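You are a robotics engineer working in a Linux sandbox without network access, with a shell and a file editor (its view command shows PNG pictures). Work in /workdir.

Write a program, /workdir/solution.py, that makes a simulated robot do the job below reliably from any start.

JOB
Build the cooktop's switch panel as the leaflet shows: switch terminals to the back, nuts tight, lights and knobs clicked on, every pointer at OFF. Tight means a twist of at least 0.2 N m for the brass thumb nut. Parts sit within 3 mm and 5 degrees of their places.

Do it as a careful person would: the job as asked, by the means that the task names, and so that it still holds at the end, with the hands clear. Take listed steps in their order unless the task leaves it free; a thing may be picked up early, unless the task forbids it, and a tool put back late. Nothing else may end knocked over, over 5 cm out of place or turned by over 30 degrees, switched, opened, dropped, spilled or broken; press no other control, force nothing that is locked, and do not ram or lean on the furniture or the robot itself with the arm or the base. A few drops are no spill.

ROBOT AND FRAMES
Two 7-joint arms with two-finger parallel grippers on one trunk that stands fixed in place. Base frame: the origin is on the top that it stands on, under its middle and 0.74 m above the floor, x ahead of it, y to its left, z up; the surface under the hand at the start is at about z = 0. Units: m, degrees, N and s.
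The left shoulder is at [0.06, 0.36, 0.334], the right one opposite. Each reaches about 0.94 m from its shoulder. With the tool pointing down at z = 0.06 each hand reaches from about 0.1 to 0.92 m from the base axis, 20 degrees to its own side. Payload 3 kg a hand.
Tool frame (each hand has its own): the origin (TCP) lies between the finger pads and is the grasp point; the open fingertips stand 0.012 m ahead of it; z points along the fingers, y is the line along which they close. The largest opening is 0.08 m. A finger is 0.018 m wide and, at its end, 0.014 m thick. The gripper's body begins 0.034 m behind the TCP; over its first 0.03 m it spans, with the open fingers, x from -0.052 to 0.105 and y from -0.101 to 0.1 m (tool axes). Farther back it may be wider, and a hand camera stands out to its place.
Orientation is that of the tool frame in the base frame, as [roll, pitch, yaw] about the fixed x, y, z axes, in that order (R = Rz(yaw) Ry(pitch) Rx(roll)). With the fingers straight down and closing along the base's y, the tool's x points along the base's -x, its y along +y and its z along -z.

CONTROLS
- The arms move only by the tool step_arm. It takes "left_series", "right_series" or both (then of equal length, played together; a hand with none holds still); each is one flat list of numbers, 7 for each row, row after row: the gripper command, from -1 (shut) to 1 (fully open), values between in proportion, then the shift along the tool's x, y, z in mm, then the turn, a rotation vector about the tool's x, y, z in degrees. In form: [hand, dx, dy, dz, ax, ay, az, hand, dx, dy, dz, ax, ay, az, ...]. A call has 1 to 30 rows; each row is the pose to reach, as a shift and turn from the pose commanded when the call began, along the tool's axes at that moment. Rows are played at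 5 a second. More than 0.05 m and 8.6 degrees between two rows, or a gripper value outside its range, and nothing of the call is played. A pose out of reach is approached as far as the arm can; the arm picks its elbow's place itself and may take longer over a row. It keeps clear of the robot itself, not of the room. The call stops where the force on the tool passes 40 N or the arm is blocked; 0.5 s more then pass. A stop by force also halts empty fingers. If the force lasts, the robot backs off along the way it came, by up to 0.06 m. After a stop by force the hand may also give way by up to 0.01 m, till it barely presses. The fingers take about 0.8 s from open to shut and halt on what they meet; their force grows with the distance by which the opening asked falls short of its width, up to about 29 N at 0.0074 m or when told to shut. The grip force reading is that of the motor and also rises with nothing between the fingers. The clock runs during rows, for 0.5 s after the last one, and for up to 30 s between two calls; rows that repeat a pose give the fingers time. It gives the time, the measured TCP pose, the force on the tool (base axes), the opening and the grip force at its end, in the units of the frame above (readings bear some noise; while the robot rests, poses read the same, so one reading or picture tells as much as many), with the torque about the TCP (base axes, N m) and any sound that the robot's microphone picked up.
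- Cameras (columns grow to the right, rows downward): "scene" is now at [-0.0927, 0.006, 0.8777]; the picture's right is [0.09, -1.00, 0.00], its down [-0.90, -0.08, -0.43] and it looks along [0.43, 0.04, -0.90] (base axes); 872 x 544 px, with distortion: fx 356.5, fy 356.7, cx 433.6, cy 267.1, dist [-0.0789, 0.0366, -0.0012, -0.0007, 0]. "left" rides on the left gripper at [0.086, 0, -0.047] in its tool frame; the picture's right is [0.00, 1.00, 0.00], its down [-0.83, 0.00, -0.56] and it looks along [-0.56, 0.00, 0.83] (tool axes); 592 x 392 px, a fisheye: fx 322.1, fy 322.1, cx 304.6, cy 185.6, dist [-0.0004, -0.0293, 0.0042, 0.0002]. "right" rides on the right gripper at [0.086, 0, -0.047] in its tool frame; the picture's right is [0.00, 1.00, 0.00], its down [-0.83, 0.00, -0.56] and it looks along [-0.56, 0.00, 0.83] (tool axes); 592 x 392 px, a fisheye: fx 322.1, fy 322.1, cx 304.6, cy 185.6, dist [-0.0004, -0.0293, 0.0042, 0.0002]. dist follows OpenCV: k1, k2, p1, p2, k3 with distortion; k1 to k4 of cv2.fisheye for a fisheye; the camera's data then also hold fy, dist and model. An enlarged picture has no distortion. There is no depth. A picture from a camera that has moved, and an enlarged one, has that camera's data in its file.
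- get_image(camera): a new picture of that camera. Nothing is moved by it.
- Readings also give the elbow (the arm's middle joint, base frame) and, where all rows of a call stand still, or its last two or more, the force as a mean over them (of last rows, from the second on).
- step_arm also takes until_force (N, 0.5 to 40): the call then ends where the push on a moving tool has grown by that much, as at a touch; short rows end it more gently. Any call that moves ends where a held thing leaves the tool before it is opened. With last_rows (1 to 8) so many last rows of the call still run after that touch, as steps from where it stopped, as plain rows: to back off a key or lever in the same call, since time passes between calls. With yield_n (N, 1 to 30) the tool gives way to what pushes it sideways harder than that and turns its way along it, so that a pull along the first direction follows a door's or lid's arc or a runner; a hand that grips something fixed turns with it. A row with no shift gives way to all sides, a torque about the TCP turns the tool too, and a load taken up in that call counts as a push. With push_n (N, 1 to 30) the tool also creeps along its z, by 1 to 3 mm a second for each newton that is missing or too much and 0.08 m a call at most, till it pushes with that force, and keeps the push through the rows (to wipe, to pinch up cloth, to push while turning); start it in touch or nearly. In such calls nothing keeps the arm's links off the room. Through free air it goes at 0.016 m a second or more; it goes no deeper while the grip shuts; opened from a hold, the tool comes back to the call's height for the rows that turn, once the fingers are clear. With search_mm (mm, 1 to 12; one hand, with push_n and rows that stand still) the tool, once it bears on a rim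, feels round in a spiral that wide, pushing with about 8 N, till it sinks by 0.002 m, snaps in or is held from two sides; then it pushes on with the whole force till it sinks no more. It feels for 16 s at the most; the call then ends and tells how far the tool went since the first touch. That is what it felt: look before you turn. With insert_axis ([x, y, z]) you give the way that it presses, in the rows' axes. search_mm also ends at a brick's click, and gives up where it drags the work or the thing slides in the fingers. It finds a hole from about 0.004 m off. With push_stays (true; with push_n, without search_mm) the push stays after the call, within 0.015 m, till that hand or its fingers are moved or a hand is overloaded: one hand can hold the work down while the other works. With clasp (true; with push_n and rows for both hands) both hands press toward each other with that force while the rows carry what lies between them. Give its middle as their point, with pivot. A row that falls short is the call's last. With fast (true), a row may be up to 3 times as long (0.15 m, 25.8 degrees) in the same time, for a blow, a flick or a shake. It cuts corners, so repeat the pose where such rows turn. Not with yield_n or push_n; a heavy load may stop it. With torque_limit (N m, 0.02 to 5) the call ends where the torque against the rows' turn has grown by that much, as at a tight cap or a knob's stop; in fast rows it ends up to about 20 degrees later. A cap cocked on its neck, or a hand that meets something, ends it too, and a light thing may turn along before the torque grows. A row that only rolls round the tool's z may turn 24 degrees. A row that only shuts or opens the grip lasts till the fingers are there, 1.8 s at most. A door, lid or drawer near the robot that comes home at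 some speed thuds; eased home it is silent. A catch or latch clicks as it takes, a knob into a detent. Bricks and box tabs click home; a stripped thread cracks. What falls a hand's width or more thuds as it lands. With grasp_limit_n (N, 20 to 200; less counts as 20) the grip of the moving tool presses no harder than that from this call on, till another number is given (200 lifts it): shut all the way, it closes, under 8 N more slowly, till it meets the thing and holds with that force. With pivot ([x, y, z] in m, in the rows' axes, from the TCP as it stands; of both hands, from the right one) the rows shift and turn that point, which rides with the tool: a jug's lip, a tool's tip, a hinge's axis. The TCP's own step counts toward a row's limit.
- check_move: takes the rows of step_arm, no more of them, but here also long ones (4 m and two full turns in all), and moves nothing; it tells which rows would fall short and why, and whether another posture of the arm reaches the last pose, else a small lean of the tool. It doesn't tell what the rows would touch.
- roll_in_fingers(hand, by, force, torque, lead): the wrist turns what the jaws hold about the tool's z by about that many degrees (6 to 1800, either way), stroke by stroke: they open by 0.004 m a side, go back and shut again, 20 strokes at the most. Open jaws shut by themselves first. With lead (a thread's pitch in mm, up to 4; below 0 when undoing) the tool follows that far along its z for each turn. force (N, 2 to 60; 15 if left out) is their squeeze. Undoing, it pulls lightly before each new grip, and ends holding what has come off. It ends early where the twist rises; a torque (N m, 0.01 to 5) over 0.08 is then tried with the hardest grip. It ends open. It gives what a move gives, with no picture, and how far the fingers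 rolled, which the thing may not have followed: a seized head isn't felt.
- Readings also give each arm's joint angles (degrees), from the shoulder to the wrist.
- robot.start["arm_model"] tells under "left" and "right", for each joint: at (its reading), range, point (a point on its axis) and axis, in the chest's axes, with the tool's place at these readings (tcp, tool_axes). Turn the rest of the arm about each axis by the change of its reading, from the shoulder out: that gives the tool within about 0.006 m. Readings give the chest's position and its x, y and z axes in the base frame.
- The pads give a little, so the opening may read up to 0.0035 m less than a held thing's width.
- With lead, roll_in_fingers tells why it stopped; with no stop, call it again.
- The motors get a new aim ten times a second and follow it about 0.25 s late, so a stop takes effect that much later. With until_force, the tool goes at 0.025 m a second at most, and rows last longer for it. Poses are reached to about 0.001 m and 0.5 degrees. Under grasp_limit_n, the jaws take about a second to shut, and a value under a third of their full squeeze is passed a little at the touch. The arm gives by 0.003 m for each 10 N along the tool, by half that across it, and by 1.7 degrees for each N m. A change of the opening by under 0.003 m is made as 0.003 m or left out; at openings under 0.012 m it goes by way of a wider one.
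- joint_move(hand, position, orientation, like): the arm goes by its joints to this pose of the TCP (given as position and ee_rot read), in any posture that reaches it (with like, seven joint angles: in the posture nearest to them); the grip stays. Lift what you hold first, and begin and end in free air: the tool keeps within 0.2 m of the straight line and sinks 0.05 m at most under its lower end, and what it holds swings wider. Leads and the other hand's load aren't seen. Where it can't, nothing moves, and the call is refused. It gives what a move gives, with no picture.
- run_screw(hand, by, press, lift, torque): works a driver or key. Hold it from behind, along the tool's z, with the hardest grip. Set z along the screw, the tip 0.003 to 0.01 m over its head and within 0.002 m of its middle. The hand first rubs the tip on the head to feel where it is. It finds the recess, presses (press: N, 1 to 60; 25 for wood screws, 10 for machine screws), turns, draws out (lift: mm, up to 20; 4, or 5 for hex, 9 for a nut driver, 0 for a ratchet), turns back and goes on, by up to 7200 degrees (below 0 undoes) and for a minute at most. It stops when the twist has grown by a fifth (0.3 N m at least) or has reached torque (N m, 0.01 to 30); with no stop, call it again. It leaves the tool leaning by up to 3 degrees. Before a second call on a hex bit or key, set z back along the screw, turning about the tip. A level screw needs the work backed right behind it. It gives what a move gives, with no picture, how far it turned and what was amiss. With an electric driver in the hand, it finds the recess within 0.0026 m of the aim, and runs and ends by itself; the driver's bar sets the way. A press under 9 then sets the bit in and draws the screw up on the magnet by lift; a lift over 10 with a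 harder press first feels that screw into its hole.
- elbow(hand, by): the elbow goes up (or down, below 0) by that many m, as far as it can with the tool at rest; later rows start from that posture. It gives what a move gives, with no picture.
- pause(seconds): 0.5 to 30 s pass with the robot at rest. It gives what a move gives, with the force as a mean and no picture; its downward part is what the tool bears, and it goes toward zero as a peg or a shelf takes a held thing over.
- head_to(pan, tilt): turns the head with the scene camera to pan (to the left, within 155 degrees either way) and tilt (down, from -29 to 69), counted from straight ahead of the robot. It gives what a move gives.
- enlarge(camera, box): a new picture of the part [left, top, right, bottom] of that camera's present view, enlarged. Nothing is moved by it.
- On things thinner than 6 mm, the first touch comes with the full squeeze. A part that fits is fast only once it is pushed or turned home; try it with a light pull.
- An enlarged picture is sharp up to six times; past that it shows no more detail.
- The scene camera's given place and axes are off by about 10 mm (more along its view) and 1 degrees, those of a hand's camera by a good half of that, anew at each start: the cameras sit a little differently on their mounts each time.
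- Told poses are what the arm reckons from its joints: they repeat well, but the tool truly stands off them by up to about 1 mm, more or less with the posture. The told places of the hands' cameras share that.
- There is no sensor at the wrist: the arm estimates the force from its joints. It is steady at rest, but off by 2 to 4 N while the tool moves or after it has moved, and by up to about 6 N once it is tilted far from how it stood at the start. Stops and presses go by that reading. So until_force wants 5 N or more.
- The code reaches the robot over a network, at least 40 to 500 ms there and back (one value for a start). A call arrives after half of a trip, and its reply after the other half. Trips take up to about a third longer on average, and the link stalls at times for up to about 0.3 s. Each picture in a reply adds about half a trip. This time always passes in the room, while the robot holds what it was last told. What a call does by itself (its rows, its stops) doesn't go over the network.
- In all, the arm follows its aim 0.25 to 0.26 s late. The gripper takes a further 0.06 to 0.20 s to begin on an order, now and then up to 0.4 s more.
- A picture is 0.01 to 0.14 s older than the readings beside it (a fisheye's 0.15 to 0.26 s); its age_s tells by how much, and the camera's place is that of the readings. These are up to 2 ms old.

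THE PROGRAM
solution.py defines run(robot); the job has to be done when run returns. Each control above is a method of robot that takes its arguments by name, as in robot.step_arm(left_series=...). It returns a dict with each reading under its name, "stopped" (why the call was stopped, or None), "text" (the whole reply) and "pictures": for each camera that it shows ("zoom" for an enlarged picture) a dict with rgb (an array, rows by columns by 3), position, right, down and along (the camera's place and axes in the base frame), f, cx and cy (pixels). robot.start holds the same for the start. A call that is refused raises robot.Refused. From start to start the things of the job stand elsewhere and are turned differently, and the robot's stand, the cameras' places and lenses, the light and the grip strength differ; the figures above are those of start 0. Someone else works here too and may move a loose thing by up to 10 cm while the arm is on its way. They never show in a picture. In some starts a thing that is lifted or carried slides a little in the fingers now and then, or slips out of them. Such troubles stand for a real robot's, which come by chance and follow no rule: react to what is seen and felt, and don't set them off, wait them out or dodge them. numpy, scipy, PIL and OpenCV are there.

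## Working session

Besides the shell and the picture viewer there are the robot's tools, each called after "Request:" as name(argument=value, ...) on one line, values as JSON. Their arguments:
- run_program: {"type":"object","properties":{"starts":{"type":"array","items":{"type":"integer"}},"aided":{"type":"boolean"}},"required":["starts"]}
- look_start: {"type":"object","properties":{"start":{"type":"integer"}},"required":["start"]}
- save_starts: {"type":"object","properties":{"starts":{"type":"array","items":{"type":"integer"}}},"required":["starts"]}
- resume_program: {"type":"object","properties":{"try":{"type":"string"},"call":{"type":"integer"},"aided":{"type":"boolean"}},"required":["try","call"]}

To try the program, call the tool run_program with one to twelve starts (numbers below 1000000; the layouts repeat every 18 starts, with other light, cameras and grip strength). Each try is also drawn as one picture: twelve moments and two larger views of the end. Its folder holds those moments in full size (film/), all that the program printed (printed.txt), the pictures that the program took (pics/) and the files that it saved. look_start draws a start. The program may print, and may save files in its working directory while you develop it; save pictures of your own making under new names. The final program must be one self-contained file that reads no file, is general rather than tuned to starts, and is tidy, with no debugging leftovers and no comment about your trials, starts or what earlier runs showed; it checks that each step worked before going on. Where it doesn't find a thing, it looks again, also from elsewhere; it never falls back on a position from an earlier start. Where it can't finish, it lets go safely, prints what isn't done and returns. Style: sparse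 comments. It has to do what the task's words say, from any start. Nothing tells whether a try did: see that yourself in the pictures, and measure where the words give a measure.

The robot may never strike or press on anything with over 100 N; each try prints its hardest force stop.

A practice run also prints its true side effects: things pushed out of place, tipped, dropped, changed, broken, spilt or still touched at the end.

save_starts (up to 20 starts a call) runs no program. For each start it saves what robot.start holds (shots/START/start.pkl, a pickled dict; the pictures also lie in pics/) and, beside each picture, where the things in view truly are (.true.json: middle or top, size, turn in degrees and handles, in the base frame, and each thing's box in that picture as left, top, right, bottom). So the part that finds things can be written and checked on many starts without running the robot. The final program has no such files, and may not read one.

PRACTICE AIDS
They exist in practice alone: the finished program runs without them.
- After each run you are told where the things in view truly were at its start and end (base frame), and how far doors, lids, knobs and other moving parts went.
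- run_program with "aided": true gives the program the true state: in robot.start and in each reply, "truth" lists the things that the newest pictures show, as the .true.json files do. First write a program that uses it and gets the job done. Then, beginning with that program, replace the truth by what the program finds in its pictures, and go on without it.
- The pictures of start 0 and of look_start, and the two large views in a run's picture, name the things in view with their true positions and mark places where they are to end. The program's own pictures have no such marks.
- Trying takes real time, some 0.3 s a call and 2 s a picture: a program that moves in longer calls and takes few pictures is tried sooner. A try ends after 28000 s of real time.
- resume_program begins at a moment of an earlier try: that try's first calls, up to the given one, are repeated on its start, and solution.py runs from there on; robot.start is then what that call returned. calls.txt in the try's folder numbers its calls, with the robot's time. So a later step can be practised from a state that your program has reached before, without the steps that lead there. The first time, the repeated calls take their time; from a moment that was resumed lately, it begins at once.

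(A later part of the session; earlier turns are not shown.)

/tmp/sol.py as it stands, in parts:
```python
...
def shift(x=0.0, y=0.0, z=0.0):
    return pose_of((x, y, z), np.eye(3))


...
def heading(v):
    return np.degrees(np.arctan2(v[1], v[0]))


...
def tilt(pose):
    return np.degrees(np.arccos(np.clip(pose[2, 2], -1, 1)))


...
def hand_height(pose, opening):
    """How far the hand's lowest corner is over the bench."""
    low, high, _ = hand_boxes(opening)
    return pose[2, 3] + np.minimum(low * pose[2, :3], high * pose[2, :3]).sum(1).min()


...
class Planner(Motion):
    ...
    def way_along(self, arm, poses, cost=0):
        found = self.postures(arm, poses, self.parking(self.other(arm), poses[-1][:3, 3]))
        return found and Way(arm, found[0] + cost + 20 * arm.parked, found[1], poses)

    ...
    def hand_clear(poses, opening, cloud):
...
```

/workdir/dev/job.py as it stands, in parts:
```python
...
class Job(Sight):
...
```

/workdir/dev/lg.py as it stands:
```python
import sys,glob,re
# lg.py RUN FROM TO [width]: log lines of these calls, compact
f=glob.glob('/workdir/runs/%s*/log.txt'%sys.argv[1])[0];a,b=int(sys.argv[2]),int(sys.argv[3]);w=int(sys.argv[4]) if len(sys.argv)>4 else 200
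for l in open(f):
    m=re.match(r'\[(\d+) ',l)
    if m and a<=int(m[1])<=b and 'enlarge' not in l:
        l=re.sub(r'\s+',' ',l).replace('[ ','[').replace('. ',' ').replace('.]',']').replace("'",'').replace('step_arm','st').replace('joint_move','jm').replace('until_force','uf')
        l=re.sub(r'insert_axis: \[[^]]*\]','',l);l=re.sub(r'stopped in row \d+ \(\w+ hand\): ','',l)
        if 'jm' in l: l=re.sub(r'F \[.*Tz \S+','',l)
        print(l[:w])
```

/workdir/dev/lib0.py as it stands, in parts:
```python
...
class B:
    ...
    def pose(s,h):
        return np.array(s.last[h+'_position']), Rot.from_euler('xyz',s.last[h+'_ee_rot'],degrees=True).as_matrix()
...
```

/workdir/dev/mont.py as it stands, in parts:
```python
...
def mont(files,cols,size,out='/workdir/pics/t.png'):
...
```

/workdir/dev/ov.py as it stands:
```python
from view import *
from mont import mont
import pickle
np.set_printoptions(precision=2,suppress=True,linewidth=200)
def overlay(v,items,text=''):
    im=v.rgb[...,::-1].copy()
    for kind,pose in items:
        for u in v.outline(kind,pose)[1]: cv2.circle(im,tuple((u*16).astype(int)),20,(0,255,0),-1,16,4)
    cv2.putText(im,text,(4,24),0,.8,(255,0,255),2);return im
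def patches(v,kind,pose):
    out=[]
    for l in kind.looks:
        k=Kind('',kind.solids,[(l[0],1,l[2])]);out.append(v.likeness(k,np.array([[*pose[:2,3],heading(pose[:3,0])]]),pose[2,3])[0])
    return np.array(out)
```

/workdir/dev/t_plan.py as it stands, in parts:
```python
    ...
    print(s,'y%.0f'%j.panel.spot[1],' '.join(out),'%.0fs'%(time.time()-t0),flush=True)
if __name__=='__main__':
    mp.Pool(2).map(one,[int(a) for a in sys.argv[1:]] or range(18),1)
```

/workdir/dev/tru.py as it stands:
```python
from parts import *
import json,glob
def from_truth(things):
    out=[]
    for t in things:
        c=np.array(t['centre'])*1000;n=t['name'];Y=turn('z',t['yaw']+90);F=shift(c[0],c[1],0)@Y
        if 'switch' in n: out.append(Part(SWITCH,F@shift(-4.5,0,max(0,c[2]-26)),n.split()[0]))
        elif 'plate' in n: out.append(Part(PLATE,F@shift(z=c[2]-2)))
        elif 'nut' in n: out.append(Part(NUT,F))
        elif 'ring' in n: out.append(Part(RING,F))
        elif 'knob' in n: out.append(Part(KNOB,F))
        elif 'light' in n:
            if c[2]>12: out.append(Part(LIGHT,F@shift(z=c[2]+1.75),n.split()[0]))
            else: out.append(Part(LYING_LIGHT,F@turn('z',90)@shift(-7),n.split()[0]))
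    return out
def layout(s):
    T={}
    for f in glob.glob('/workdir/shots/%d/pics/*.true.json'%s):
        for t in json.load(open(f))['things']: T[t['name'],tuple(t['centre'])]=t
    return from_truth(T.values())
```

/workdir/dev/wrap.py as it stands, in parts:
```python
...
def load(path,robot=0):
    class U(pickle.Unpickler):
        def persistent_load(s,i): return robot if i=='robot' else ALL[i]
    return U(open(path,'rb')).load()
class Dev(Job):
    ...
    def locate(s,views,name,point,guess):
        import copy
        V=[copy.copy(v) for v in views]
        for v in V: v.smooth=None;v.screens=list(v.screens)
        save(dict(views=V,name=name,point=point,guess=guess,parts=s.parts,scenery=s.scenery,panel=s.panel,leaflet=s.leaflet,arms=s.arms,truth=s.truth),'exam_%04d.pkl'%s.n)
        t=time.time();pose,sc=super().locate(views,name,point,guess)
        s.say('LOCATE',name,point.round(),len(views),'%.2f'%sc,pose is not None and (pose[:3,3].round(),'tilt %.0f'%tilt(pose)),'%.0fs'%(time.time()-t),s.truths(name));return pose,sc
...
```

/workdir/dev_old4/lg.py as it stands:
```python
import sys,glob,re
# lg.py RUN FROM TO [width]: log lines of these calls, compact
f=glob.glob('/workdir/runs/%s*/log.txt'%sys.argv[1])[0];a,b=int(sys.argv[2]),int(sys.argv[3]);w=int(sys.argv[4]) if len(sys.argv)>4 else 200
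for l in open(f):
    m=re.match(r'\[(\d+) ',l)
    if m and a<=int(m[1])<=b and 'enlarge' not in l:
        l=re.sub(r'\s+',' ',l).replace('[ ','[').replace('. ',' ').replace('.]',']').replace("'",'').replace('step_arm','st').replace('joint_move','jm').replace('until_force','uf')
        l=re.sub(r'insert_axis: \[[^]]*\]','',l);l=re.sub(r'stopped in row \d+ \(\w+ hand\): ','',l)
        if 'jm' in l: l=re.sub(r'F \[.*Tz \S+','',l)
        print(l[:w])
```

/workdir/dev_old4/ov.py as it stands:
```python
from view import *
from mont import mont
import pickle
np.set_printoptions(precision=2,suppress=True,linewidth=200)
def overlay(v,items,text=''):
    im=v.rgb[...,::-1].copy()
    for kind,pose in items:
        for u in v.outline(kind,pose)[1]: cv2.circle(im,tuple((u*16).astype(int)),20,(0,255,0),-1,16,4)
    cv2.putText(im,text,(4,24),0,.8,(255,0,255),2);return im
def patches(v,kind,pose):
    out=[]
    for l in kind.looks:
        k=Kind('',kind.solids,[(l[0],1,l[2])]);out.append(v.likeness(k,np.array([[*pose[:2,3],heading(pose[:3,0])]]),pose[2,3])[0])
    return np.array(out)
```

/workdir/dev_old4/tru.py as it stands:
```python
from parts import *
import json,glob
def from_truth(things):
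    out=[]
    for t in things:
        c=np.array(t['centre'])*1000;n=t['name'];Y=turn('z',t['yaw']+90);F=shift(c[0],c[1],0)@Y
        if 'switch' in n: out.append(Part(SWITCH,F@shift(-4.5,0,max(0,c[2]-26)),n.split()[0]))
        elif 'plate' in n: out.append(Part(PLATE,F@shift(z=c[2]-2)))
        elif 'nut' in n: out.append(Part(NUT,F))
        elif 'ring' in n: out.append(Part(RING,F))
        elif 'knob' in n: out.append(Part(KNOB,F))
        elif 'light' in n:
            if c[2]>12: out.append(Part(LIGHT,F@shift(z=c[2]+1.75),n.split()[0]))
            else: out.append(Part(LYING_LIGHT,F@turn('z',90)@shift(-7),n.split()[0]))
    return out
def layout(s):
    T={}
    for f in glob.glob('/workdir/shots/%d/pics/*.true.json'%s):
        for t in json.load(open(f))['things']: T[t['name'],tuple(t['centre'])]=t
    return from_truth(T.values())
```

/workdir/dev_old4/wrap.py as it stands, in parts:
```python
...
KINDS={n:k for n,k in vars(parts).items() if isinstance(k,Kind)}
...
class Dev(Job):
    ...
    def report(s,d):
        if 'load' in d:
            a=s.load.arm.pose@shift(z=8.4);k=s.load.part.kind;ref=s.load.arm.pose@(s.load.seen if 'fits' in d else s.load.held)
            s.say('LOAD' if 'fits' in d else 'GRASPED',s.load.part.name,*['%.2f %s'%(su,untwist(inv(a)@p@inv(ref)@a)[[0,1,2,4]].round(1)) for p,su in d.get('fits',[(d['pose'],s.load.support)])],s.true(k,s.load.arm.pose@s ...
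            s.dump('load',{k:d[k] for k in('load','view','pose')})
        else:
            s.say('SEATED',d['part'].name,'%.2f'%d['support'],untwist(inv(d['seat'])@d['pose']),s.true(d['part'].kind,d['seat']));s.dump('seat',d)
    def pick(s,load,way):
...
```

```bash
cd /workdir; sed -i "s/s.dump('seat',d)/s.dump('seat',{k:d[k] for k in('part','view','pose','seat')})/" dev/wrap.py; python dev/lg.py 036 40 72 210; cat solution.py
```

```text
[41 57s] jm l [302.6 67.8 201.5] gap 80.1  J[-6 -33 60 159 54 44 100] 
[43 65s] jm l [289.9 107 123.6] gap 80.1  J[52 -8 -8 172 -10 6 -170] 
[45 68s] jm l [270.6 -22.9 202.1] gap 80.1  J[60 -8 3 151 -16 34 -104] 
[47 70s] jm l [290 21.7 123.6] gap 80.1  J[34 2 22 152 -23 29 -58] 
[49 73s] jm l [303.1 60.8 202.3] gap 80.1  J[52 -12 0 152 -8 48 -31] 
[50 73s] ## CAL left [-1.77 6.56 4.09 0.26 -0.01 0.31] [303.54 35.14 0 0 0 -0.13] 
[50 73s] ## NOTE | nut [336 -218 0] 0 sc0.98 | knob [484 -82 0] 166 sc0.73 | plate [406 59 16] -2 sc0.70 | ring [228 -214 0] 0 sc0.68 | knob [446 -200 0] -8 sc0.67 | orange light [504 235 0] 116 sc0.62 | brown 
[50 73s] ## NOTE | nut [336 -218 0] 0 sc0.98 | ring [227 -214 0] 0 sc0.76 | ring [152 -51 0] 0 sc0.67 | brown switch [202 242 0] -26 sc0.56 | brown switch [376 297 0] 18 sc0.58 
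[50 73s] ## NOTE | plate [406 59 16] -2 sc0.88 | red light [506 347 0] 90 sc0.85 | white switch [392 397 0] -45 sc0.65 | white switch [249 352 0] -157 sc0.62 | brown switch [375 297 0] 18 sc0.60 | orange light 
[50 73s] ## NOTE | white switch [249 352 0] -157 sc0.62 | white switch [392 397 0] -45 sc0.65 | brown switch [202 242 0] -26 sc0.56 | brown switch [375 297 0] 18 sc0.60 
[50 73s] ## NOTE | nut [336 -218 0] 0 sc0.98 | nut [241 -288 0] 0 sc0.92 | ring [385 -427 0] 0 sc0.71 | knob [446 -200 0] -8 sc0.67 | knob [391 -315 0] -12 sc0.65 | knob [543 -218 0] 7 sc0.61 | ring [264 -405 0
[50 73s] ## NOTE | nut [336 -218 0] 0 sc0.98 | nut [242 -288 0] 0 sc0.95 | ring [227 -214 0] 0 sc0.76 | ring [385 -427 0] 0 sc0.71 | knob [446 -200 0] -8 sc0.67 | knob [391 -315 0] -12 sc0.65 | ring [264 -405 0
[51 95s] pause {seconds: 0.5} 
[51 95s] ## CHECKPOINT 0 call 51 03:40:11 
[51 95s] ## PICK brown switch left [375.48 297.44] cost 14 
[52 98s] jm l [375.4 297.6 102.6] gap 80.1  J[12 -6 -0 170 -0 16 30] 
[54 98s] ## NOTE | brown switch [378 297 0] 17 sc0.71 true-est [-0.2 0.1 0.5] yaw 0.2 | holder [463 315 0] 180 sc0.53 
[56 102s] st l [375.4 297.4 102.6] gap 55.9 F [-0.2 -1.3 0.3] Tz 0.11 
[57 103s] st l [377.9 296.9 53.4] gap 55.9 F [0.5 -1.5 0.4] Tz 0.15 
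[58 105s] st l {uf: 10} [378.3 296.9 23.5] gap 55.9 F [0 -1.9 0.6] Tz 0.19 
[59 107s] st l [378.2 296.9 23.7] gap 39.5 F [-0.4 -1.9 0.8] Tz 0.18 
[60 107s] ## GRASPED brown switch 0.82 [-0.5 -0.2 -0.3 -1.7] true-est [-0.2 -0.1 0.5] yaw 0.4 
[61 108s] st l [377.3 297 53.5] gap 39.5 F [0.5 -0.7 -1.3] Tz -0.06 
[62 108s] ## LINE [[378, 297, 87], [363, 255, 87], [345, 214, 87], [325, 174, 92], [304, 134, 87], [304, 134, 87]] 
[63 112s] st l [304.4 133.9 87 ] gap 39.5 F [0.6 -0.1 -0.2] Tz 0.07 
[64 112s] ## LOAD brown switch 0.73 [0.1 0.3 0.7 0 ] 0.73 [0.1 0.3 0.7 0 ] 0.70 [-0 0.3 0.5 2.3] true-est [-0.6 0.1 0.2] yaw 0.3 
[65 114s] st l [304.1 134 52.5] gap 39.5 F [-0.2 0.2 -0.3] Tz 0.2 
[66 116s] st l {uf: 6} [303.6 134.4 38.7] gap 39.5 F [0.5 -0.3 -2 ] Tz 0.09 TOUCH 
[67 118s] st l [303.6 134.4 38.6] gap 48.6 F [0.4 -0.2 -1.4] Tz 0.1 
[68 119s] st l [303.9 133.9 117.8] gap 48.6 F [0 0.2 -1.3] Tz -0.04 
[69 120s] st l [304 133.8 117.7] gap 80.1 F [0 0.4 -1.3] Tz -0.04 
[70 120s] ## SEATED brown switch 0.69 [-0.25 0.29 0 0 0 0.49] true-est [-1.3 -0.1 0.4] yaw 0.1 
[70 120s] ## Traceback (most recent call last): 
import sys; sys.path.insert(0,'/workdir/dev')
import wrap
def run(robot): wrap.main(robot)
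```

Request:
run_program(starts=[0,1], aided=true)

```text
start 0: the program ran to its end; ended at 2370 s after 933 calls; force stops 0; side effects: none; picture: runs/037_start0/film.png
truly, at the start (base frame, m): brown burner switch middle [0.207, 0.241, 0.026], turned -116.0 degrees; white burner switch middle [0.246, 0.351, 0.026], turned 112.0 degrees; brown burner switch middle [0.382, 0.298, 0.026], turned -73.0 degrees; white burner switch middle [0.397, 0.392, 0.026], turned -135.0 degrees; dial plate middle [0.408, 0.057, 0.018], turned -92.0 degrees; dial ring middle [0.226, -0.22, 0.005], turned -76.0 degrees; dial ring middle [0.263, -0.414, 0.005], turned 158.0 degrees; dial ring middle [0.15, -0.053, 0.005], turned -158.0 degrees; dial ring middle [0.385, -0.439, 0.005], turned -59.0 degrees; brass thumb nut middle [0.24, -0.295, 0.008], turned 20.0 degrees; brass thumb nut middle [0.336, -0.224, 0.008], turned 157.0 degrees; red pilot light middle [0.509, 0.352, 0.007], turned -89.0 degrees; orange pilot light middle [0.504, 0.239, 0.006], turned 20.0 degrees; burner knob middle [0.448, -0.207, 0.012], turned -97.0 degrees; burner knob middle [0.391, -0.324, 0.012], turned -101.0 degrees; burner knob middle [0.486, -0.088, 0.012], turned 73.0 degrees
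truly, at the end (base frame, m): brown burner switch middle [0.307, 0.002, 0.041], turned -90.0 degrees; white burner switch middle [0.307, -0.064, 0.041], turned -90.0 degrees; brown burner switch middle [0.308, 0.134, 0.041], turned -90.0 degrees; white burner switch middle [0.307, 0.068, 0.041], turned -90.0 degrees; dial plate middle [0.303, 0.035, 0.043], turned -90.0 degrees; dial ring middle [0.226, -0.22, 0.005], turned -76.0 degrees; dial ring middle [0.263, -0.414, 0.005], turned 158.0 degrees; dial ring middle [0.15, -0.053, 0.005], turned -158.0 degrees; dial ring middle [0.385, -0.439, 0.005], turned -59.0 degrees; brass thumb nut middle [0.303, -0.117, 0.052], turned 12.0 degrees; brass thumb nut middle [0.303, 0.187, 0.052], turned -113.0 degrees; red pilot light middle [0.32, 0.101, 0.043], turned -65.0 degrees; orange pilot light middle [0.504, 0.239, 0.007], turned 20.0 degrees; burner knob middle [0.448, -0.207, 0.012], turned -97.0 degrees; burner knob middle [0.391, -0.324, 0.012], turned -101.0 degrees; burner knob middle [0.486, -0.088, 0.012], turned 73.0 degrees
Trying again: no way was found to take a orange light.
Trying again: no way was found to take a orange light.
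Trying again: no way was found to take a orange light.
Trying again: no way was found to take a orange light.
Trying again: no way was found to take a orange light.
Trying again: no way was found to take a orange light.
Trying again: the fingers did not get hold of the orange light.
Trying again: no way was found to take a orange light.
Trying again: no way was found to take a orange light.
Trying again: no way was found to take a orange light.
Trying again: no way was found to take a orange light.
Trying again: no way was found to take a orange light.
Trying again: no way was found to take a orange light.
Trying again: no way was found to take a orange light.
Trying again: the fingers did not get hold of the orange light.
Trying again: no way was found to take a orange light.
Trying again: no way was found to take a orange light.
Trying again: no way was found to take a orange light.
Trying again: no way was found to take a orange light.
Trying again: no way was found to take a orange light.
Trying again: no way was found to take a orange light.
FAILED LookupError('too many troubles')
done at 2369.3 []

start 1: the program ran to its end; ended at 1438 s after 527 calls; force stops 0; side effects: none; picture: runs/037_start1/film.png
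truly, at the start (base frame, m): brown burner switch middle [0.303, 0.395, 0.026], turned -88.0 degrees; white burner switch middle [0.168, 0.486, 0.026], turned -91.0 degrees; brown burner switch middle [0.388, 0.382, 0.026], turned 160.0 degrees; white burner switch middle [0.32, 0.489, 0.026], turned 11.0 degrees; dial plate middle [0.407, 0.163, 0.018], turned -90.0 degrees; dial ring middle [0.51, 0.076, 0.005], turned 110.0 degrees; dial ring middle [0.183, -0.196, 0.005], turned 68.0 degrees; dial ring middle [0.403, -0.335, 0.005], turned -95.0 degrees; dial ring middle [0.171, 0.075, 0.005], turned 140.0 degrees; brass thumb nut middle [0.279, -0.306, 0.008], turned 173.0 degrees; brass thumb nut middle [0.282, -0.214, 0.008], turned -67.0 degrees; red pilot light middle [0.513, 0.463, 0.006], turned 5.0 degrees; orange pilot light middle [0.423, 0.484, 0.007], turned 169.0 degrees; burner knob middle [0.388, -0.103, 0.012], turned -143.0 degrees; burner knob middle [0.428, -0.193, 0.012], turned -68.0 degrees; burner knob middle [0.457, -0.106, 0.012], turned 143.0 degrees
truly, at the end (base frame, m): brown burner switch middle [0.307, 0.102, 0.041], turned -90.0 degrees; white burner switch middle [0.307, 0.036, 0.041], turned -91.0 degrees; brown burner switch middle [0.308, 0.234, 0.041], turned -90.0 degrees; white burner switch middle [0.308, 0.168, 0.041], turned -90.0 degrees; dial plate middle [0.303, 0.135, 0.043], turned -90.0 degrees; dial ring middle [0.51, 0.076, 0.005], turned 110.0 degrees; dial ring middle [0.183, -0.196, 0.005], turned 68.0 degrees; dial ring middle [0.403, -0.335, 0.005], turned -95.0 degrees; dial ring middle [0.171, 0.075, 0.005], turned 140.0 degrees; brass thumb nut middle [0.303, -0.017, 0.052], turned 127.0 degrees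; brass thumb nut middle [0.303, 0.287, 0.052], turned -11.0 degrees; red pilot light middle [0.429, 0.197, 0.007], turned 149.0 degrees; orange pilot light middle [0.423, 0.484, 0.007], turned 169.0 degrees; burner knob middle [0.388, -0.103, 0.012], turned -143.0 degrees; burner knob middle [0.428, -0.193, 0.012], turned -68.0 degrees; burner knob middle [0.457, -0.106, 0.012], turned 143.0 degrees
Trying again: the brown switch lies otherwise than thought.
Trying again: the fingers did not get hold of the nut.
Trying again: no clear way for the left arm.
Trying again: no clear way for the left arm.
Trying again: no clear way for the left arm.
Trying again: the fingers did not get hold of the nut.
Trying again: the way to the red light is not clear.
Trying again: a part slipped out of the fingers.
Trying again: no way was found to take a red light.
Trying again: no way was found to take a red light.
Trying again: no way was found to take a red light.
Trying again: the fingers did not get hold of the red light.
Trying again: no way was found to take a red light.
Trying again: no way was found to take a red light.
Trying again: no way was found to take a red light.
Trying again: no way was found to take a red light.
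Trying again: no way was found to take a red light.
Trying again: no way was found to take a red light.
Trying again: no way was found to take a red light.
Trying again: no way was found to take a red light.
Trying again: no way was found to take a red light.
FAILED LookupError('too many troubles')
done at 1437.1 []
```

```bash
cd /workdir; grep -n "##" runs/037_start0/log.txt | grep -v "NOTE\|LINE" | sed 's/  */ /g' | cut -c1-170 | sed -n 1,75p
```

```text
30:[29 36s] ## CAL right [-2.12 -0.13 1.85 0.16 0.08 -0.33] [302.59 35.66 0. 0. 0. 0.08]
52:[50 75s] ## CAL left [-1.34 6.15 4.02 0.17 -0.11 0.27] [303.53 35.2 0. 0. 0. -0.11]
60:[51 99s] ## CHECKPOINT 0 call 51 03:46:13
61:[51 99s] ## PICK brown switch left [376.01 297.44] cost 14 
70:[60 110s] ## GRASPED brown switch 0.80 [-0.4 0.1 -0.4 -1.4] true-est [-0.1 0.4 0.5] yaw 0.3
75:[64 116s] ## LOAD brown switch 0.76 [-0.8 0.1 0.1 0. ] 0.74 [-0.8 0.1 0.1 0. ] 0.74 [-0.8 0.1 0.1 0.2] true-est [ 0.4 -0.2 0.6] yaw 0.0
82:[70 124s] ## SEATED brown switch 0.68 [ 0.62 -0.22 0. 0. 0. 0.29] true-est [-0.2 -0.2 0.4] yaw 0.1
84:[71 126s] ## CHECKPOINT 1 call 71 03:46:47
85:[71 126s] ## PICK white switch left [393. 396.67] cost 11 
94:[80 137s] ## GRASPED white switch 0.75 [-0. 0.9 -0.1 -1.7] true-est [-0.7 0.8 0.5] yaw 0.1
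100:[85 149s] ## LOAD white switch 0.61 [-0.3 -0.5 -1.5 -0. ] 0.60 [-0.4 -0.5 -1.1 -0. ] 0.70 [-0.7 -0.5 0.2 2. ] true-est [-0.9 0.2 0.6] yaw -0.7
107:[91 157s] ## SEATED white switch 0.71 [ 0.87 -0.21 0. 0. 0. -0.33] true-est [-1.1 -0.2 0.4] yaw 0.1
109:[92 159s] ## CHECKPOINT 2 call 92 03:47:29
110:[92 159s] ## PICK brown switch right [202.88 242.49] cost 34 
123:[105 181s] ## GRASPED brown switch 0.64 [-0.4 0.1 -0.9 -5. ] true-est [ 0.5 -0.4 0.5] yaw -0.5
128:[109 188s] ## LOAD brown switch 0.64 [-0.1 -0.1 -0.1 0. ] 0.64 [-0.1 -0.1 -0.1 0. ] 0.62 [-0.9 -0.1 1.1 4.3] true-est [0.2 0.3 0.8] yaw -0.1
135:[115 196s] ## SEATED brown switch 0.61 [-0.21 0.22 0. 0. 0. -0.02] true-est [-0.1 0.3 0.4] yaw -0.1
137:[116 198s] ## CHECKPOINT 3 call 116 03:48:15
138:[116 198s] ## PICK white switch right [249.59 352.24] cost 53 
151:[129 216s] ## GRASPED white switch 0.71 [ 0. -0.5 0.1 0.3] true-est [ 0.7 -0. 0.5] yaw -0.4
161:[138 250s] ## LOAD white switch 0.78 [ 0.6 0.9 -0.2 -0. ] 0.77 [ 0.6 0.9 -0.3 -0. ] 0.77 [ 0.7 1. -0.3 0.3] true-est [-1.2 -0.4 1.2] yaw -0.2
168:[144 258s] ## SEATED white switch 0.55 [-0.14 0.77 0. 0. 0. 0.06] true-est [-0.2 -0.7 0.4] yaw -0.1
170:[145 260s] ## CHECKPOINT 4 call 145 03:49:37
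171:[145 260s] ## PICK plate right [406.09 58.62] cost 58 
181:[155 275s] ## GRASPED plate 0.79 [-0.2 1.1 0.2 0.1] true-est [-0.1 0.2 -1. ] yaw -0.2
186:[159 280s] ## LOAD plate 0.81 [-1. -0.9 0.3 0. ] 0.81 [-1. -0.9 0.3 0. ] 0.79 [-1. -0.9 0.3 -0.1] true-est [ 0.2 1. -1.6] yaw 0.1
193:[165 289s] ## SEATED plate 0.77 [ 0.08 -0.44 0. 0. 0. -0.26] true-est [ 0.4 -0.7 -1.7] yaw -0.1
195:[166 290s] ## CHECKPOINT 5 call 166 03:50:17
196:[166 290s] ## PICK nut right [ 335.85 -218.18] cost 19 
205:[175 303s] ## GRASPED nut 0.89 [-0.8 1.3 0.4 -0.3] true-est [-0.7 -0.1 0.5] yaw -112.0
212:[181 320s] ## LOAD nut 0.93 [-0.8 -0.6 -0.1 -0. ] 0.93 [-1. -0.6 -0.1 -0. ] 0.90 [-2. -0.5 0.4 -0.5] true-est [-0.2 -0.6 0.5] yaw -112.0
249:[214 567s] ## SEATED nut 0.82 [ 0.09 -0.18 0. 0. 0. -0. ] true-est [ 0.6 -0.7 -0.2] yaw -24.1
251:[215 568s] ## CHECKPOINT 6 call 215 03:56:58
252:[215 568s] ## PICK nut left [ 241.49 -287.95] cost 30 
265:[228 590s] ## GRASPED nut 0.91 [-2.4 0.6 1.4 -1.3] true-est [-0.6 -0.1 0.5] yaw 109.9
270:[232 599s] ## LOAD nut 0.94 [ 0. 0.6 -0.2 -0. ] 0.93 [ 0. 0.6 -0.2 -0. ] 0.93 [ 0. 0.6 -0.2 -0. ] true-est [-0.5 -0.9 -0.5] yaw 110.1
307:[265 864s] ## SEATED nut 0.88 [ 0.47 0.02 0. 0. 0. -0. ] true-est [-0.2 -0.2 -0.2] yaw 102.1
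309:[266 865s] ## CHECKPOINT 7 call 266 04:04:32
310:[266 865s] ## PICK red light left [509.76 345.22] cost 5 ('staging', array([502.05, 435.93]), 'tilt 0')
319:[275 876s] ## GRASPED red light 1.00 [-0.8 0.2 0.2 0.3] true-est [0.2 0.4 0.5] yaw -84.7
329:[284 900s] ## PICK red light left [502.05 435.93] cost 54 
340:[295 912s] ## GRASPED red light 0.66 [ 0.9 0.2 -0.5 4.1] true-est [-0.6 -0.3 0.5] yaw -3.3
351:[305 952s] ## LOAD red light 0.64 [ 0.5 -0.3 -0. 0. ] 0.64 [ 0.6 -0.3 -0.1 0. ] 0.67 [ 1.2 -0.3 -0.5 -1.4] true-est [ 0. -0.2 -0.2] yaw 69.2
355:[308 955s] ## LOAD red light 0.64 [ 0.2 -0.4 -0.5 0. ] 0.64 [ 0.3 -0.4 -0.5 0. ] 0.63 [ 1.2 -0.5 -1.3 -1.9] true-est [ 0.7 0.4 -0.7] yaw 69.1
373:[325 989s] ## SEATED red light 0.55 [-0.26 -0.02 0. 0. 0. -0. ] true-est [ 0.5 -0.7 0. ] yaw 24.9
375:[326 991s] ## CHECKPOINT 8 call 326 04:07:22
376:[326 991s] ## RECOVER no way was found to take a orange light
377:[326 991s] ## SEARCH orange light [506.46 233.72 0. ]
379:[327 992s] ## CHECKPOINT 8 call 327 04:07:22
392:[339 1016s] ## LOCATE orange light [506. 234. -1.] 3 0.48 (array([549., 206., 43.]), 'tilt 137') 4s [([0.504, 0.239, 0.007], 92)]
410:[356 1055s] ## LOCATE orange light [508. 234. 10.] 3 0.46 (array([554., 227., 51.]), 'tilt 126') 4s [([0.504, 0.239, 0.007], 92)]
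419:[364 1075s] ## LOCATE orange light [614. 280. 10.] 3 0.00 False 0s [([0.504, 0.239, 0.007], 92)]
421:[364 1075s] ## RECOVER no way was found to take a orange light
422:[364 1075s] ## SEARCH orange light [507.79 232.75 0. ]
424:[365 1078s] ## CHECKPOINT 8 call 365 04:08:50
440:[380 1110s] ## LOCATE orange light [508. 233. -1.] 3 0.46 (array([555., 215., 38.]), 'tilt 104') 4s [([0.504, 0.239, 0.007], 92)]
458:[397 1149s] ## LOCATE orange light [508. 234. 10.] 3 0.48 (array([549., 220., 44.]), 'tilt 145') 4s [([0.504, 0.239, 0.007], 92)]
460:[397 1149s] ## RECOVER no way was found to take a orange light
461:[397 1149s] ## SEARCH orange light [507.51 233.01 0. ]
463:[398 1156s] ## CHECKPOINT 8 call 398 04:10:12
478:[412 1188s] ## LOCATE orange light [508. 233. -1.] 3 0.48 (array([553., 209., 29.]), 'tilt 104') 4s [([0.504, 0.239, 0.007], 92)]
495:[428 1222s] ## LOCATE orange light [508. 234. 10.] 3 0.45 (array([548., 224., 50.]), 'tilt 63') 4s [([0.504, 0.239, 0.007], 92)]
506:[438 1244s] ## LOCATE orange light [616. 282. 10.] 3 0.00 False 0s [([0.504, 0.239, 0.007], 92)]
508:[438 1244s] ## RECOVER no way was found to take a orange light
509:[438 1244s] ## SEARCH orange light [507.41 233.37 0. ]
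511:[439 1247s] ## CHECKPOINT 8 call 439 04:11:47
526:[453 1278s] ## LOCATE orange light [507. 233. -1.] 3 0.45 (array([551., 208., 41.]), 'tilt 143') 4s [([0.504, 0.239, 0.007], 92)]
543:[469 1315s] ## LOCATE orange light [508. 234. 10.] 3 0.49 (array([550., 214., 52.]), 'tilt 121') 3s [([0.504, 0.239, 0.007], 92)]
553:[478 1334s] ## LOCATE orange light [616. 282. 10.] 3 0.00 False 0s [([0.504, 0.239, 0.007], 92)]
555:[478 1334s] ## RECOVER no way was found to take a orange light
556:[478 1334s] ## SEARCH orange light [507.81 233.04 0. ]
558:[479 1337s] ## CHECKPOINT 8 call 479 04:13:17
575:[495 1370s] ## LOCATE orange light [508. 233. -1.] 3 0.52 (array([556., 222., 39.]), 'tilt 120') 4s [([0.504, 0.239, 0.007], 92)]
594:[513 1409s] ## LOCATE orange light [508. 234. 10.] 3 0.51 (array([553., 226., 55.]), 'tilt 111') 4s [([0.504, 0.239, 0.007], 92)]
605:[523 1430s] ## LOCATE orange light [618. 282. 10.] 3 0.00 False 0s [([0.504, 0.239, 0.007], 92)]
```

```bash
cd /workdir; cat > dev/ex.py <<'E'
import sys;sys.path.insert(0,'/workdir/dev')
from wrap import *
from ov import *
class Fake(Job):
    def __init__(s,d):
        s.parts,s.scenery,s.panel,s.leaflet,s.arms=d['parts'],d['scenery'],d['panel'],d['leaflet'],d['arms']
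def get(f):
    d=load(f)
    for v in d['views']: v.smooth=cv2.GaussianBlur(v.rgb.astype(np.float32),(0,0),0.9)
    return d,Fake(d)
if __name__=='__main__':
    ims=[]
    for f in sum([sorted(glob.glob('/workdir/runs/%s.pkl'%p.replace('/','*/exam_'))) for p in sys.argv[2:]],[]):
        d,j=get(f);t=time.time();pose,sc=j.locate(d['views'],d['name'],d['point'],d['guess'])
        print(f[14:],d['name'],'%.2f'%sc,pose is not None and (pose[:3,3].round(),round(tilt(pose))),'%.0fs'%(time.time()-t),[(np.array(t['centre'])*1000,t['tilt']) for t in d['truth'] or [] if KINDS[d['name']].name in t['name'] and norm(np.array(t['centre'])*1000-d['point'])<120])
        ims+=[overlay(v,[] if pose is None else [(KINDS[d['name']],pose)],'%s %.2f'%(f[-8:-4],sc)) for v in d['views']]
    mont(ims,3 if len(ims)<7 else 6,int(sys.argv[1]))
E
python dev/ex.py 420 037_start0/0339; grep -n "##" runs/037_start1/log.txt | grep -v "NOTE\|LINE\|CHECKP\|GRASPED\|SEATED" | sed 's/  */ /g' | cut -c1-150 | sed -n 12,50p
```

```text
037_start0/exam_0339.pkl orange light 0.48 (array([549., 206.,  43.]), 137) 3s [(array([504., 239.,   7.]), 92)]
169:[143 289s] ## LOAD white switch 0.66 [-0.5 0.4 0.4 -0. ] 0.66 [-0.5 0.4 0.4 -0. ] 0.70 [-0.6 0.4 0.4 0.2] true-est [0.6 0.5 0.8] yaw -0.6
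179:[150 300s] ## PICK plate left [408.21 163. ] cost 56 
194:[164 319s] ## LOAD plate 0.84 [ 0. 0.1 -0.4 -0. ] 0.84 [ 0. 0.1 -0.4 -0. ] 0.85 [ 0. 0.1 -0.4 0. ] true-est [ 0.2 0.5 -0.8] yaw 0.3
204:[171 330s] ## SEARCH nut False
227:[192 368s] ## LOCATE nut [-66. 30. 10.] 3 0.53 (array([-62., -41., 47.]), 'tilt 66') 4s []
234:[198 380s] ## LOCATE nut [-66. -14. 10.] 2 0.59 (array([-85., -13., 71.]), 'tilt 93') 3s []
254:[217 436s] ## LOCATE nut [-66. 234. 10.] 3 0.54 (array([-96., 232., 10.]), 'tilt 82') 4s []
270:[232 482s] ## LOCATE nut [415. 483. 10.] 3 0.00 False 0s []
289:[242 505s] ## LOCATE nut [-35. 528. 10.] 2 0.00 False 0s []
295:[247 514s] ## LOCATE nut [ 29. 526. 10.] 2 0.70 (array([-40., 569., 53.]), 'tilt 68') 3s []
302:[247 514s] ## PICK nut stray left [-39.58 568.77] cost 111 ('staging', array([183.69, -90.13]), 'tilt 3')
309:[254 541s] ## RECOVER the fingers did not get hold of the nut
311:[255 542s] ## PICK nut stray left [-84.6 -12.91] cost 218 ('staging', array([183.69, -90.13]), 'tilt 18')
312:[255 542s] ## RECOVER no clear way for the left arm
313:[255 542s] ## PICK nut stray left [-84.6 -12.91] cost 222 ('staging', array([183.69, -90.13]), 'tilt 18')
314:[255 542s] ## RECOVER no clear way for the left arm
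315:[255 542s] ## PICK nut stray left [-84.6 -12.91] cost 227 ('staging', array([183.69, -90.13]), 'tilt 18')
316:[255 542s] ## RECOVER no clear way for the left arm
317:[255 542s] ## PICK nut stray left [-84.6 -12.91] cost 230 ('staging', array([183.69, -90.13]), 'tilt 18')
328:[266 593s] ## RECOVER the fingers did not get hold of the nut
330:[267 595s] ## PICK nut left [ 282.95 -212.81] cost 11 
358:[293 641s] ## LOAD nut 0.96 [ 0.2 -0. 0. 0. ] 0.96 [ 0.3 -0. -0. 0. ] 0.96 [ 0.2 -0. 0. -0.1] true-est [ 0.7 -0.1 -0.5] yaw 23.5
389:[318 842s] ## PICK nut left [ 278.45 -306.53] cost 12 
405:[333 866s] ## LOAD nut 0.90 [-0.1 0.1 0.3 0. ] 0.90 [-0.1 0.2 0.3 0. ] 0.90 [0.3 0.2 0.1 0.3] true-est [ 0.4 -0.1 0. ] yaw -97.7
436:[358 1078s] ## PICK red light left [516.19 456.17] cost 68 
441:[362 1083s] ## RECOVER the way to the red light is not clear
442:[362 1083s] ## PICK red light left [514.39 455.62] cost 7 ('staging', array([504.92, 535.32]), 'tilt 0')
461:[380 1118s] ## PICK red light left [504.92 535.32] cost 55 
480:[398 1154s] ## RECOVER a part slipped out of the fingers
483:[400 1158s] ## SEARCH red light [479.16 253.78 49.63]
493:[408 1172s] ## LOCATE red light [478. 253. 19.] 3 0.81 (array([439., 191., 7.]), 'tilt 78') 4s [([0.441, 0.192, 0.006], 79), ([0.423, 0.484, 0.007
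497:[408 1172s] ## RECOVER no way was found to take a red light
498:[408 1172s] ## SEARCH red light [439.48 190.53 6.88]
507:[415 1189s] ## LOCATE red light [440. 192. 3.] 3 0.85 (array([440., 190., 7.]), 'tilt 79') 4s [([0.441, 0.192, 0.006], 79), ([0.423, 0.484, 0.007]
511:[415 1189s] ## RECOVER no way was found to take a red light
512:[415 1189s] ## SEARCH red light [439.86 190.3 6.76]
521:[422 1207s] ## LOCATE red light [441. 192. 3.] 3 0.54 (array([435., 189., 12.]), 'tilt 124') 4s [([0.441, 0.192, 0.006], 79), ([0.423, 0.484, 0.00
530:[430 1227s] ## LOCATE red light [440. 187. 10.] 3 0.57 (array([435., 182., 8.]), 'tilt 102') 4s [([0.441, 0.192, 0.006], 79), ([0.423, 0.484, 0.00
534:[430 1227s] ## RECOVER no way was found to take a red light
```

View /workdir/pics/t.png

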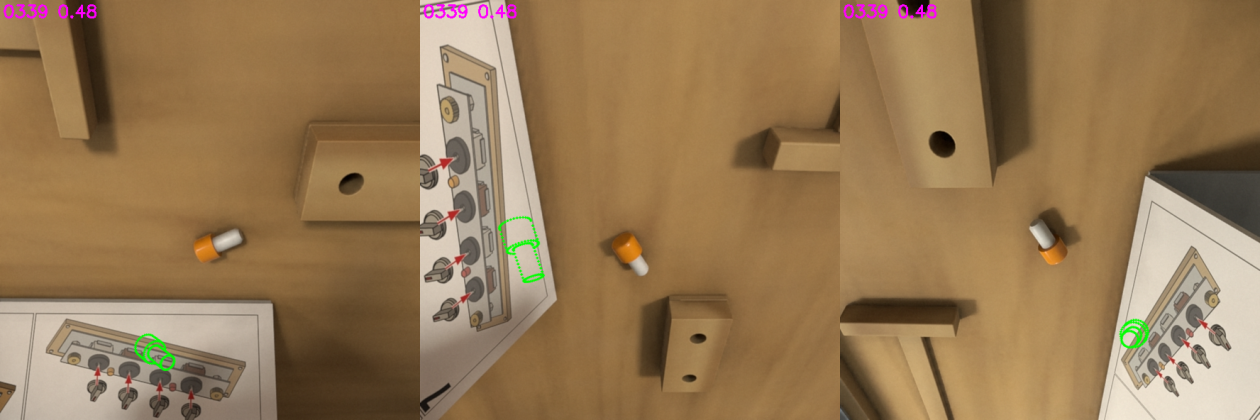

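```bash
cd /workdir; grep "NOTE" runs/037_start1/log.txt | sed 's/  */ /g; s/true-est[^|]*//g; s/ switch/sw/g' | cut -c1-420 | sed -n 1,9p; python dev/lg.py 037_start1 380 400 200
```

```text
[51 76s] ## NOTE | ring [511. 77. 0.] 0 sc0.88 | plate [408. 163. 16.] -0 sc0.85 | knob [ 388. -102. 0.] -51 sc0.64 | brownsw [301. 396. 0.] 1 sc0.54 | brownsw [392. 386. 0.] -111 sc0.53 | knob [ 457. -105. 0.] -125 sc0.51 
[51 76s] ## NOTE | plate [408. 163. 16.] -0 sc0.94 | ring [173. 77. 0.] 0 sc0.89 | knob [ 388. -102. 0.] -51 sc0.64 | brownsw [301. 396. 0.] 1 sc0.54 | brownsw [392. 386. 0.] -111 sc0.53 
[51 76s] ## NOTE | plate [408. 163. 16.] -0 sc0.94 | red light [516. 456. 0.] 106 sc0.84 | whitesw [323. 485. 0.] 102 sc0.65 | orange light [418. 486. 0.] -13 sc0.59 | brownsw [301. 396. 0.] 1 sc0.54 | brownsw [392. 386. 0.] -111 sc0.53 
[51 76s] ## NOTE | whitesw [323. 485. 0.] 102 sc0.65 | orange light [418. 486. 0.] -13 sc0.59 | brownsw [301. 396. 0.] 1 sc0.54 | brownsw [392. 386. 0.] -111 sc0.53 
[51 76s] ## NOTE | nut [ 283. -213. 0.] 0 sc0.98 | nut [ 279. -305. 0.] 0 sc0.98 | ring [ 403. -333. 0.] 0 sc0.88 | knob [ 566. -173. 0.] -74 sc0.66 | knob [ 388. -102. 0.] -51 sc0.64 | knob [ 428. -192. 0.] 22 sc0.57 | knob [ 457. -105. 0.] -126 sc0.55 
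[51 76s] ## NOTE | nut [ 283. -213. 0.] 0 sc0.98 | nut [ 279. -305. 0.] 0 sc0.98 | ring [ 183. -194. 0.] 0 sc0.85 | ring [ 403. -333. 0.] 0 sc0.88 | knob [ 428. -192. 0.] 22 sc0.57 | knob [ 388. -102. 0.] -51 sc0.64 
[53 105s] ## NOTE | whitesw [164. 485. 0.] -1 sc0.81 | orange light [417. 485. 0.] -12 sc0.71 | whitesw [321. 484. 0.] 101 sc0.68 | brownsw [299. 394. 0.] 2 sc0.60 | brownsw [390. 385. 0.] -112 sc0.50 
[57 113s] ## NOTE | red light [516. 456. 0.] 104 sc0.75 | orange light [417. 486. 0.] -12 sc0.72 | brownsw [390. 385. 0.] -110 sc0.70 
[83 180s] ## NOTE | orange light [417. 484. 0.] -13 sc0.64 | whitesw [321. 483. 0.] 100 sc0.62 | brownsw [298. 393. 0.] -86 sc0.37 
[380 1118s] st l [504.7 534.9 107.7] gap 21.6 F [-1.8 -1 -0.3] Tz 0.17 
[380 1118s] ## PICK red light left [504.92 535.32] cost 55 
[381 1120s] jm l [656.6 514.5 232.8] gap 21.6  J[-2 19 -14 109 9 54 -12] 
[382 1122s] jm l [506.1 535.5 103.5] gap 21.6  J[-15 34 -2 105 -11 85 -11] 
[384 1124s] st l [506.8 535.5 103.3] gap 79.4 F [-0.8 -1.3 0.9] Tz -0.03 
[385 1124s] ## NOTE | red light [504 536 0] -179 sc0.77 true-est [-0.4 0.3 0.5] yaw -10.1 | orange light [416 486 0] -12 sc0.53 
[387 1126s] st l [506.8 535.5 103.3] gap 28.8 F [-0.8 -1.3 0.9] Tz -0.06 
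[388 1128s] st l [506.3 536.1 46.1] gap 28.8 F [-2.1 -1 0.4] Tz -0.04 
[389 1130s] st l {uf: 10} [506.8 536 16.5] gap 28.8 F [-2.7 0.8 1.4] Tz 0.14 
[390 1131s] st l [506.8 535.9 16.5] gap 11.7 F [-2.7 0.7 1.5] Tz 0.13 
[391 1131s] ## GRASPED red light 0.64 [0.1 -0.2 0.3 3.3] true-est [-0.4 0.2 0.5] yaw -9.9 
[392 1133s] st l [506.2 536.1 46.7] gap 11.7 F [-3.7 -0.4 -0.6] Tz -0.17 
[393 1133s] check_move left hand would fall short: row 14, 15, 16, 17, 18, 19, 20 (row 14: the arm would meet the robots body; short by 0.006 m and 2.0 degrees; another posture of the arm reaches the 
[394 1133s] ## LINE [[507, 536, 52], [543, 432, 76], [508, 327, 86], [472, 223, 61], [365, 202, 67], [329, 196, 87]] 
[395 1141s] st l [535.6 452.1 57.3] gap 11.7 F [-3 -1.5 -0.1] Tz -0.21 
[396 1147s] st l [520.1 365.7 109.6] gap 11.7 F [-0.7 -2.1 2 ] Tz 0.2 
[397 1154s] st l [491 277.9 60.7] gap 11.7 F [-1.3 -0.8 2.3] Tz 0.25 
[398 1154s] DROP a part slipped out of the fingers None None [array([486.2, 263.4, 61.3]), array([190.9, -905.3, 404.3])] 
[398 1154s] ## RECOVER a part slipped out of the fingers 
[399 1157s] st l [486.2 263.6 61.3] gap 20.9 F [-0.4 -0.7 1.2] Tz 0.12 
[400 1158s] st l [486 263.2 103.4] gap 20.9 F [-0.6 -2.3 -0.2] Tz 0.12 
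[400 1158s] ## SEARCH red light [479.16 253.78 49.63] 
```

```bash
cd /workdir; cat > /tmp/a.py <<'E'
import sys;sys.path.insert(0,'/workdir/dev')
from wrap import *
j=Job.__new__(Job);vars(j).update(load('/workdir/runs/037_start0/state_08.pkl'))
print([(p.name,p.pose[:3,3].round(),round(heading(p.pose[:3,0]))) for p in j.parts if not p.fixed or p.kind is REST],j.leaflet[:3,3],heading(j.leaflet[:3,0]))
p=[p for p in j.parts if p.name=='orange light'][0]
for g in p.kind.grasps:
    t=p.pose@g.pose;poses=[shift(z=80)@t,shift(z=30)@t,t]
    print(round(g.cost),g.fits,g.width,g.opening,round(heading(t[:3,0])),'h%.1f'%hand_height(t,g.opening),[j.hand_clear(poses,g.opening,c) for c in [j.clutter]+[q.cloud for q in j.parts if norm(q.spot-p.spot)<220 and q is not p]],[bool(j.way_along(a,poses)) for a in j.arms])
print([q.name for q in j.parts if norm(q.spot-p.spot)<220 and q is not p])
E
python /tmp/a.py | cut -c1-900
```

```text
[('knob', array([486., -87.,   0.]), 163), ('ring', array([ 227., -220.,    0.]), 0), ('knob', array([ 448., -207.,    0.]), -4), ('orange light', array([506., 234.,   0.]), 119), ('ring', array([152., -50.,   0.]), 0), ('ring', array([ 384., -428.,    0.]), 0), ('knob', array([ 390., -315.,    0.]), -12), ('knob', array([ 542., -218.,    0.]), 7), ('ring', array([ 264., -414.,    0.]), 0), ('holder', array([463., 315.,   0.]), 0), ('plate rest', array([407.,  57.,   0.]), -2)] [547.9   69.03   0.  ] -1.019583565935565
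0 False 13 29 -61 h2.7 [False, True, True, True] [True, True]
0 False 13 29 119 h2.7 [False, True, True, True] [True, True]
0 False 24.5 40.5 29 h2.0 [False, True, True, True] [True, True]
0 False 24.5 40.5 -151 h2.0 [False, True, True, True] [True, True]
15 False 13 29 -61 h1.9 [False, True, True, True] [True, True]
15 False 13 29 -61 h1.9 [False, True, True, True] [True, True]
15 False 13 29 119 h1.9 [False, True, True, True] [True, True]
15 False 13 29 119 h1.9 [False, True, True, True] [False, False]
18 False 13 20 -61 h2.7 [False, True, True, True] [True, True]
18 False 13 20 119 h2.7 [False, True, True, True] [True, True]
18 False 24.5 31.5 29 h2.0 [False, True, True, True] [True, True]
18 False 24.5 31.5 -151 h2.0 [False, True, True, True] [True, True]
25 False 13 29 -61 h1.6 [False, True, True, True] [True, True]
25 False 13 29 119 h1.6 [False, False, True, True] [True, True]
30 False 13 29 -61 h1.4 [False, True, True, True] [True, True]
30 False 13 29 119 h1.4 [False, True, True, True] [False, False]
33 False 13 20 -61 h1.9 [False, True, True, True] [True, True]
33 False 13 20 -61 h1.9 [False, True, True, True] [True, True]
33 False 13 20 119 h1.9 [False, True, True, True] [True, True]
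33 False 13 20 119 h1.9 [False, True, True, True] [False, False]
35 False 13 29 -61 h-5.6 [False, False, False, False] [False, False]
35 False 13 29 119 h-5.6 [False, False, False, False] [True, False]
43 False 13 20 -61 h1.6 [False, True, True, True] [True, True]
43 False 13 20 119 h1.6 [False, False, True, True] [True, True]
45 False 13 29 -61 h1.3 [False, False, True, True] [True, False]
45 False 13 29 119 h1.3 [False, True, True, True] [False, False]
46 True 13 29 119 h1.5 [False, True, True, True] [False, False]
48 False 13 20 -61 h1.4 [False, True, True, True] [True, True]
48 False 13 20 119 h1.4 [False, True, True, True] [False, False]
53 False 13 20 -61 h-5.6 [False, False, False, False] [False, False]
53 False 13 20 119 h-5.6 [False, False, False, False] [True, False]
63 False 13 20 -61 h1.3 [False, False, True, True] [True, False]
63 False 13 20 119 h1.3 [False, True, True, True] [False, False]
64 True 13 20 119 h1.5 [False, True, True, True] [False, False]
['holder', 'plate rest', 'nut']
```

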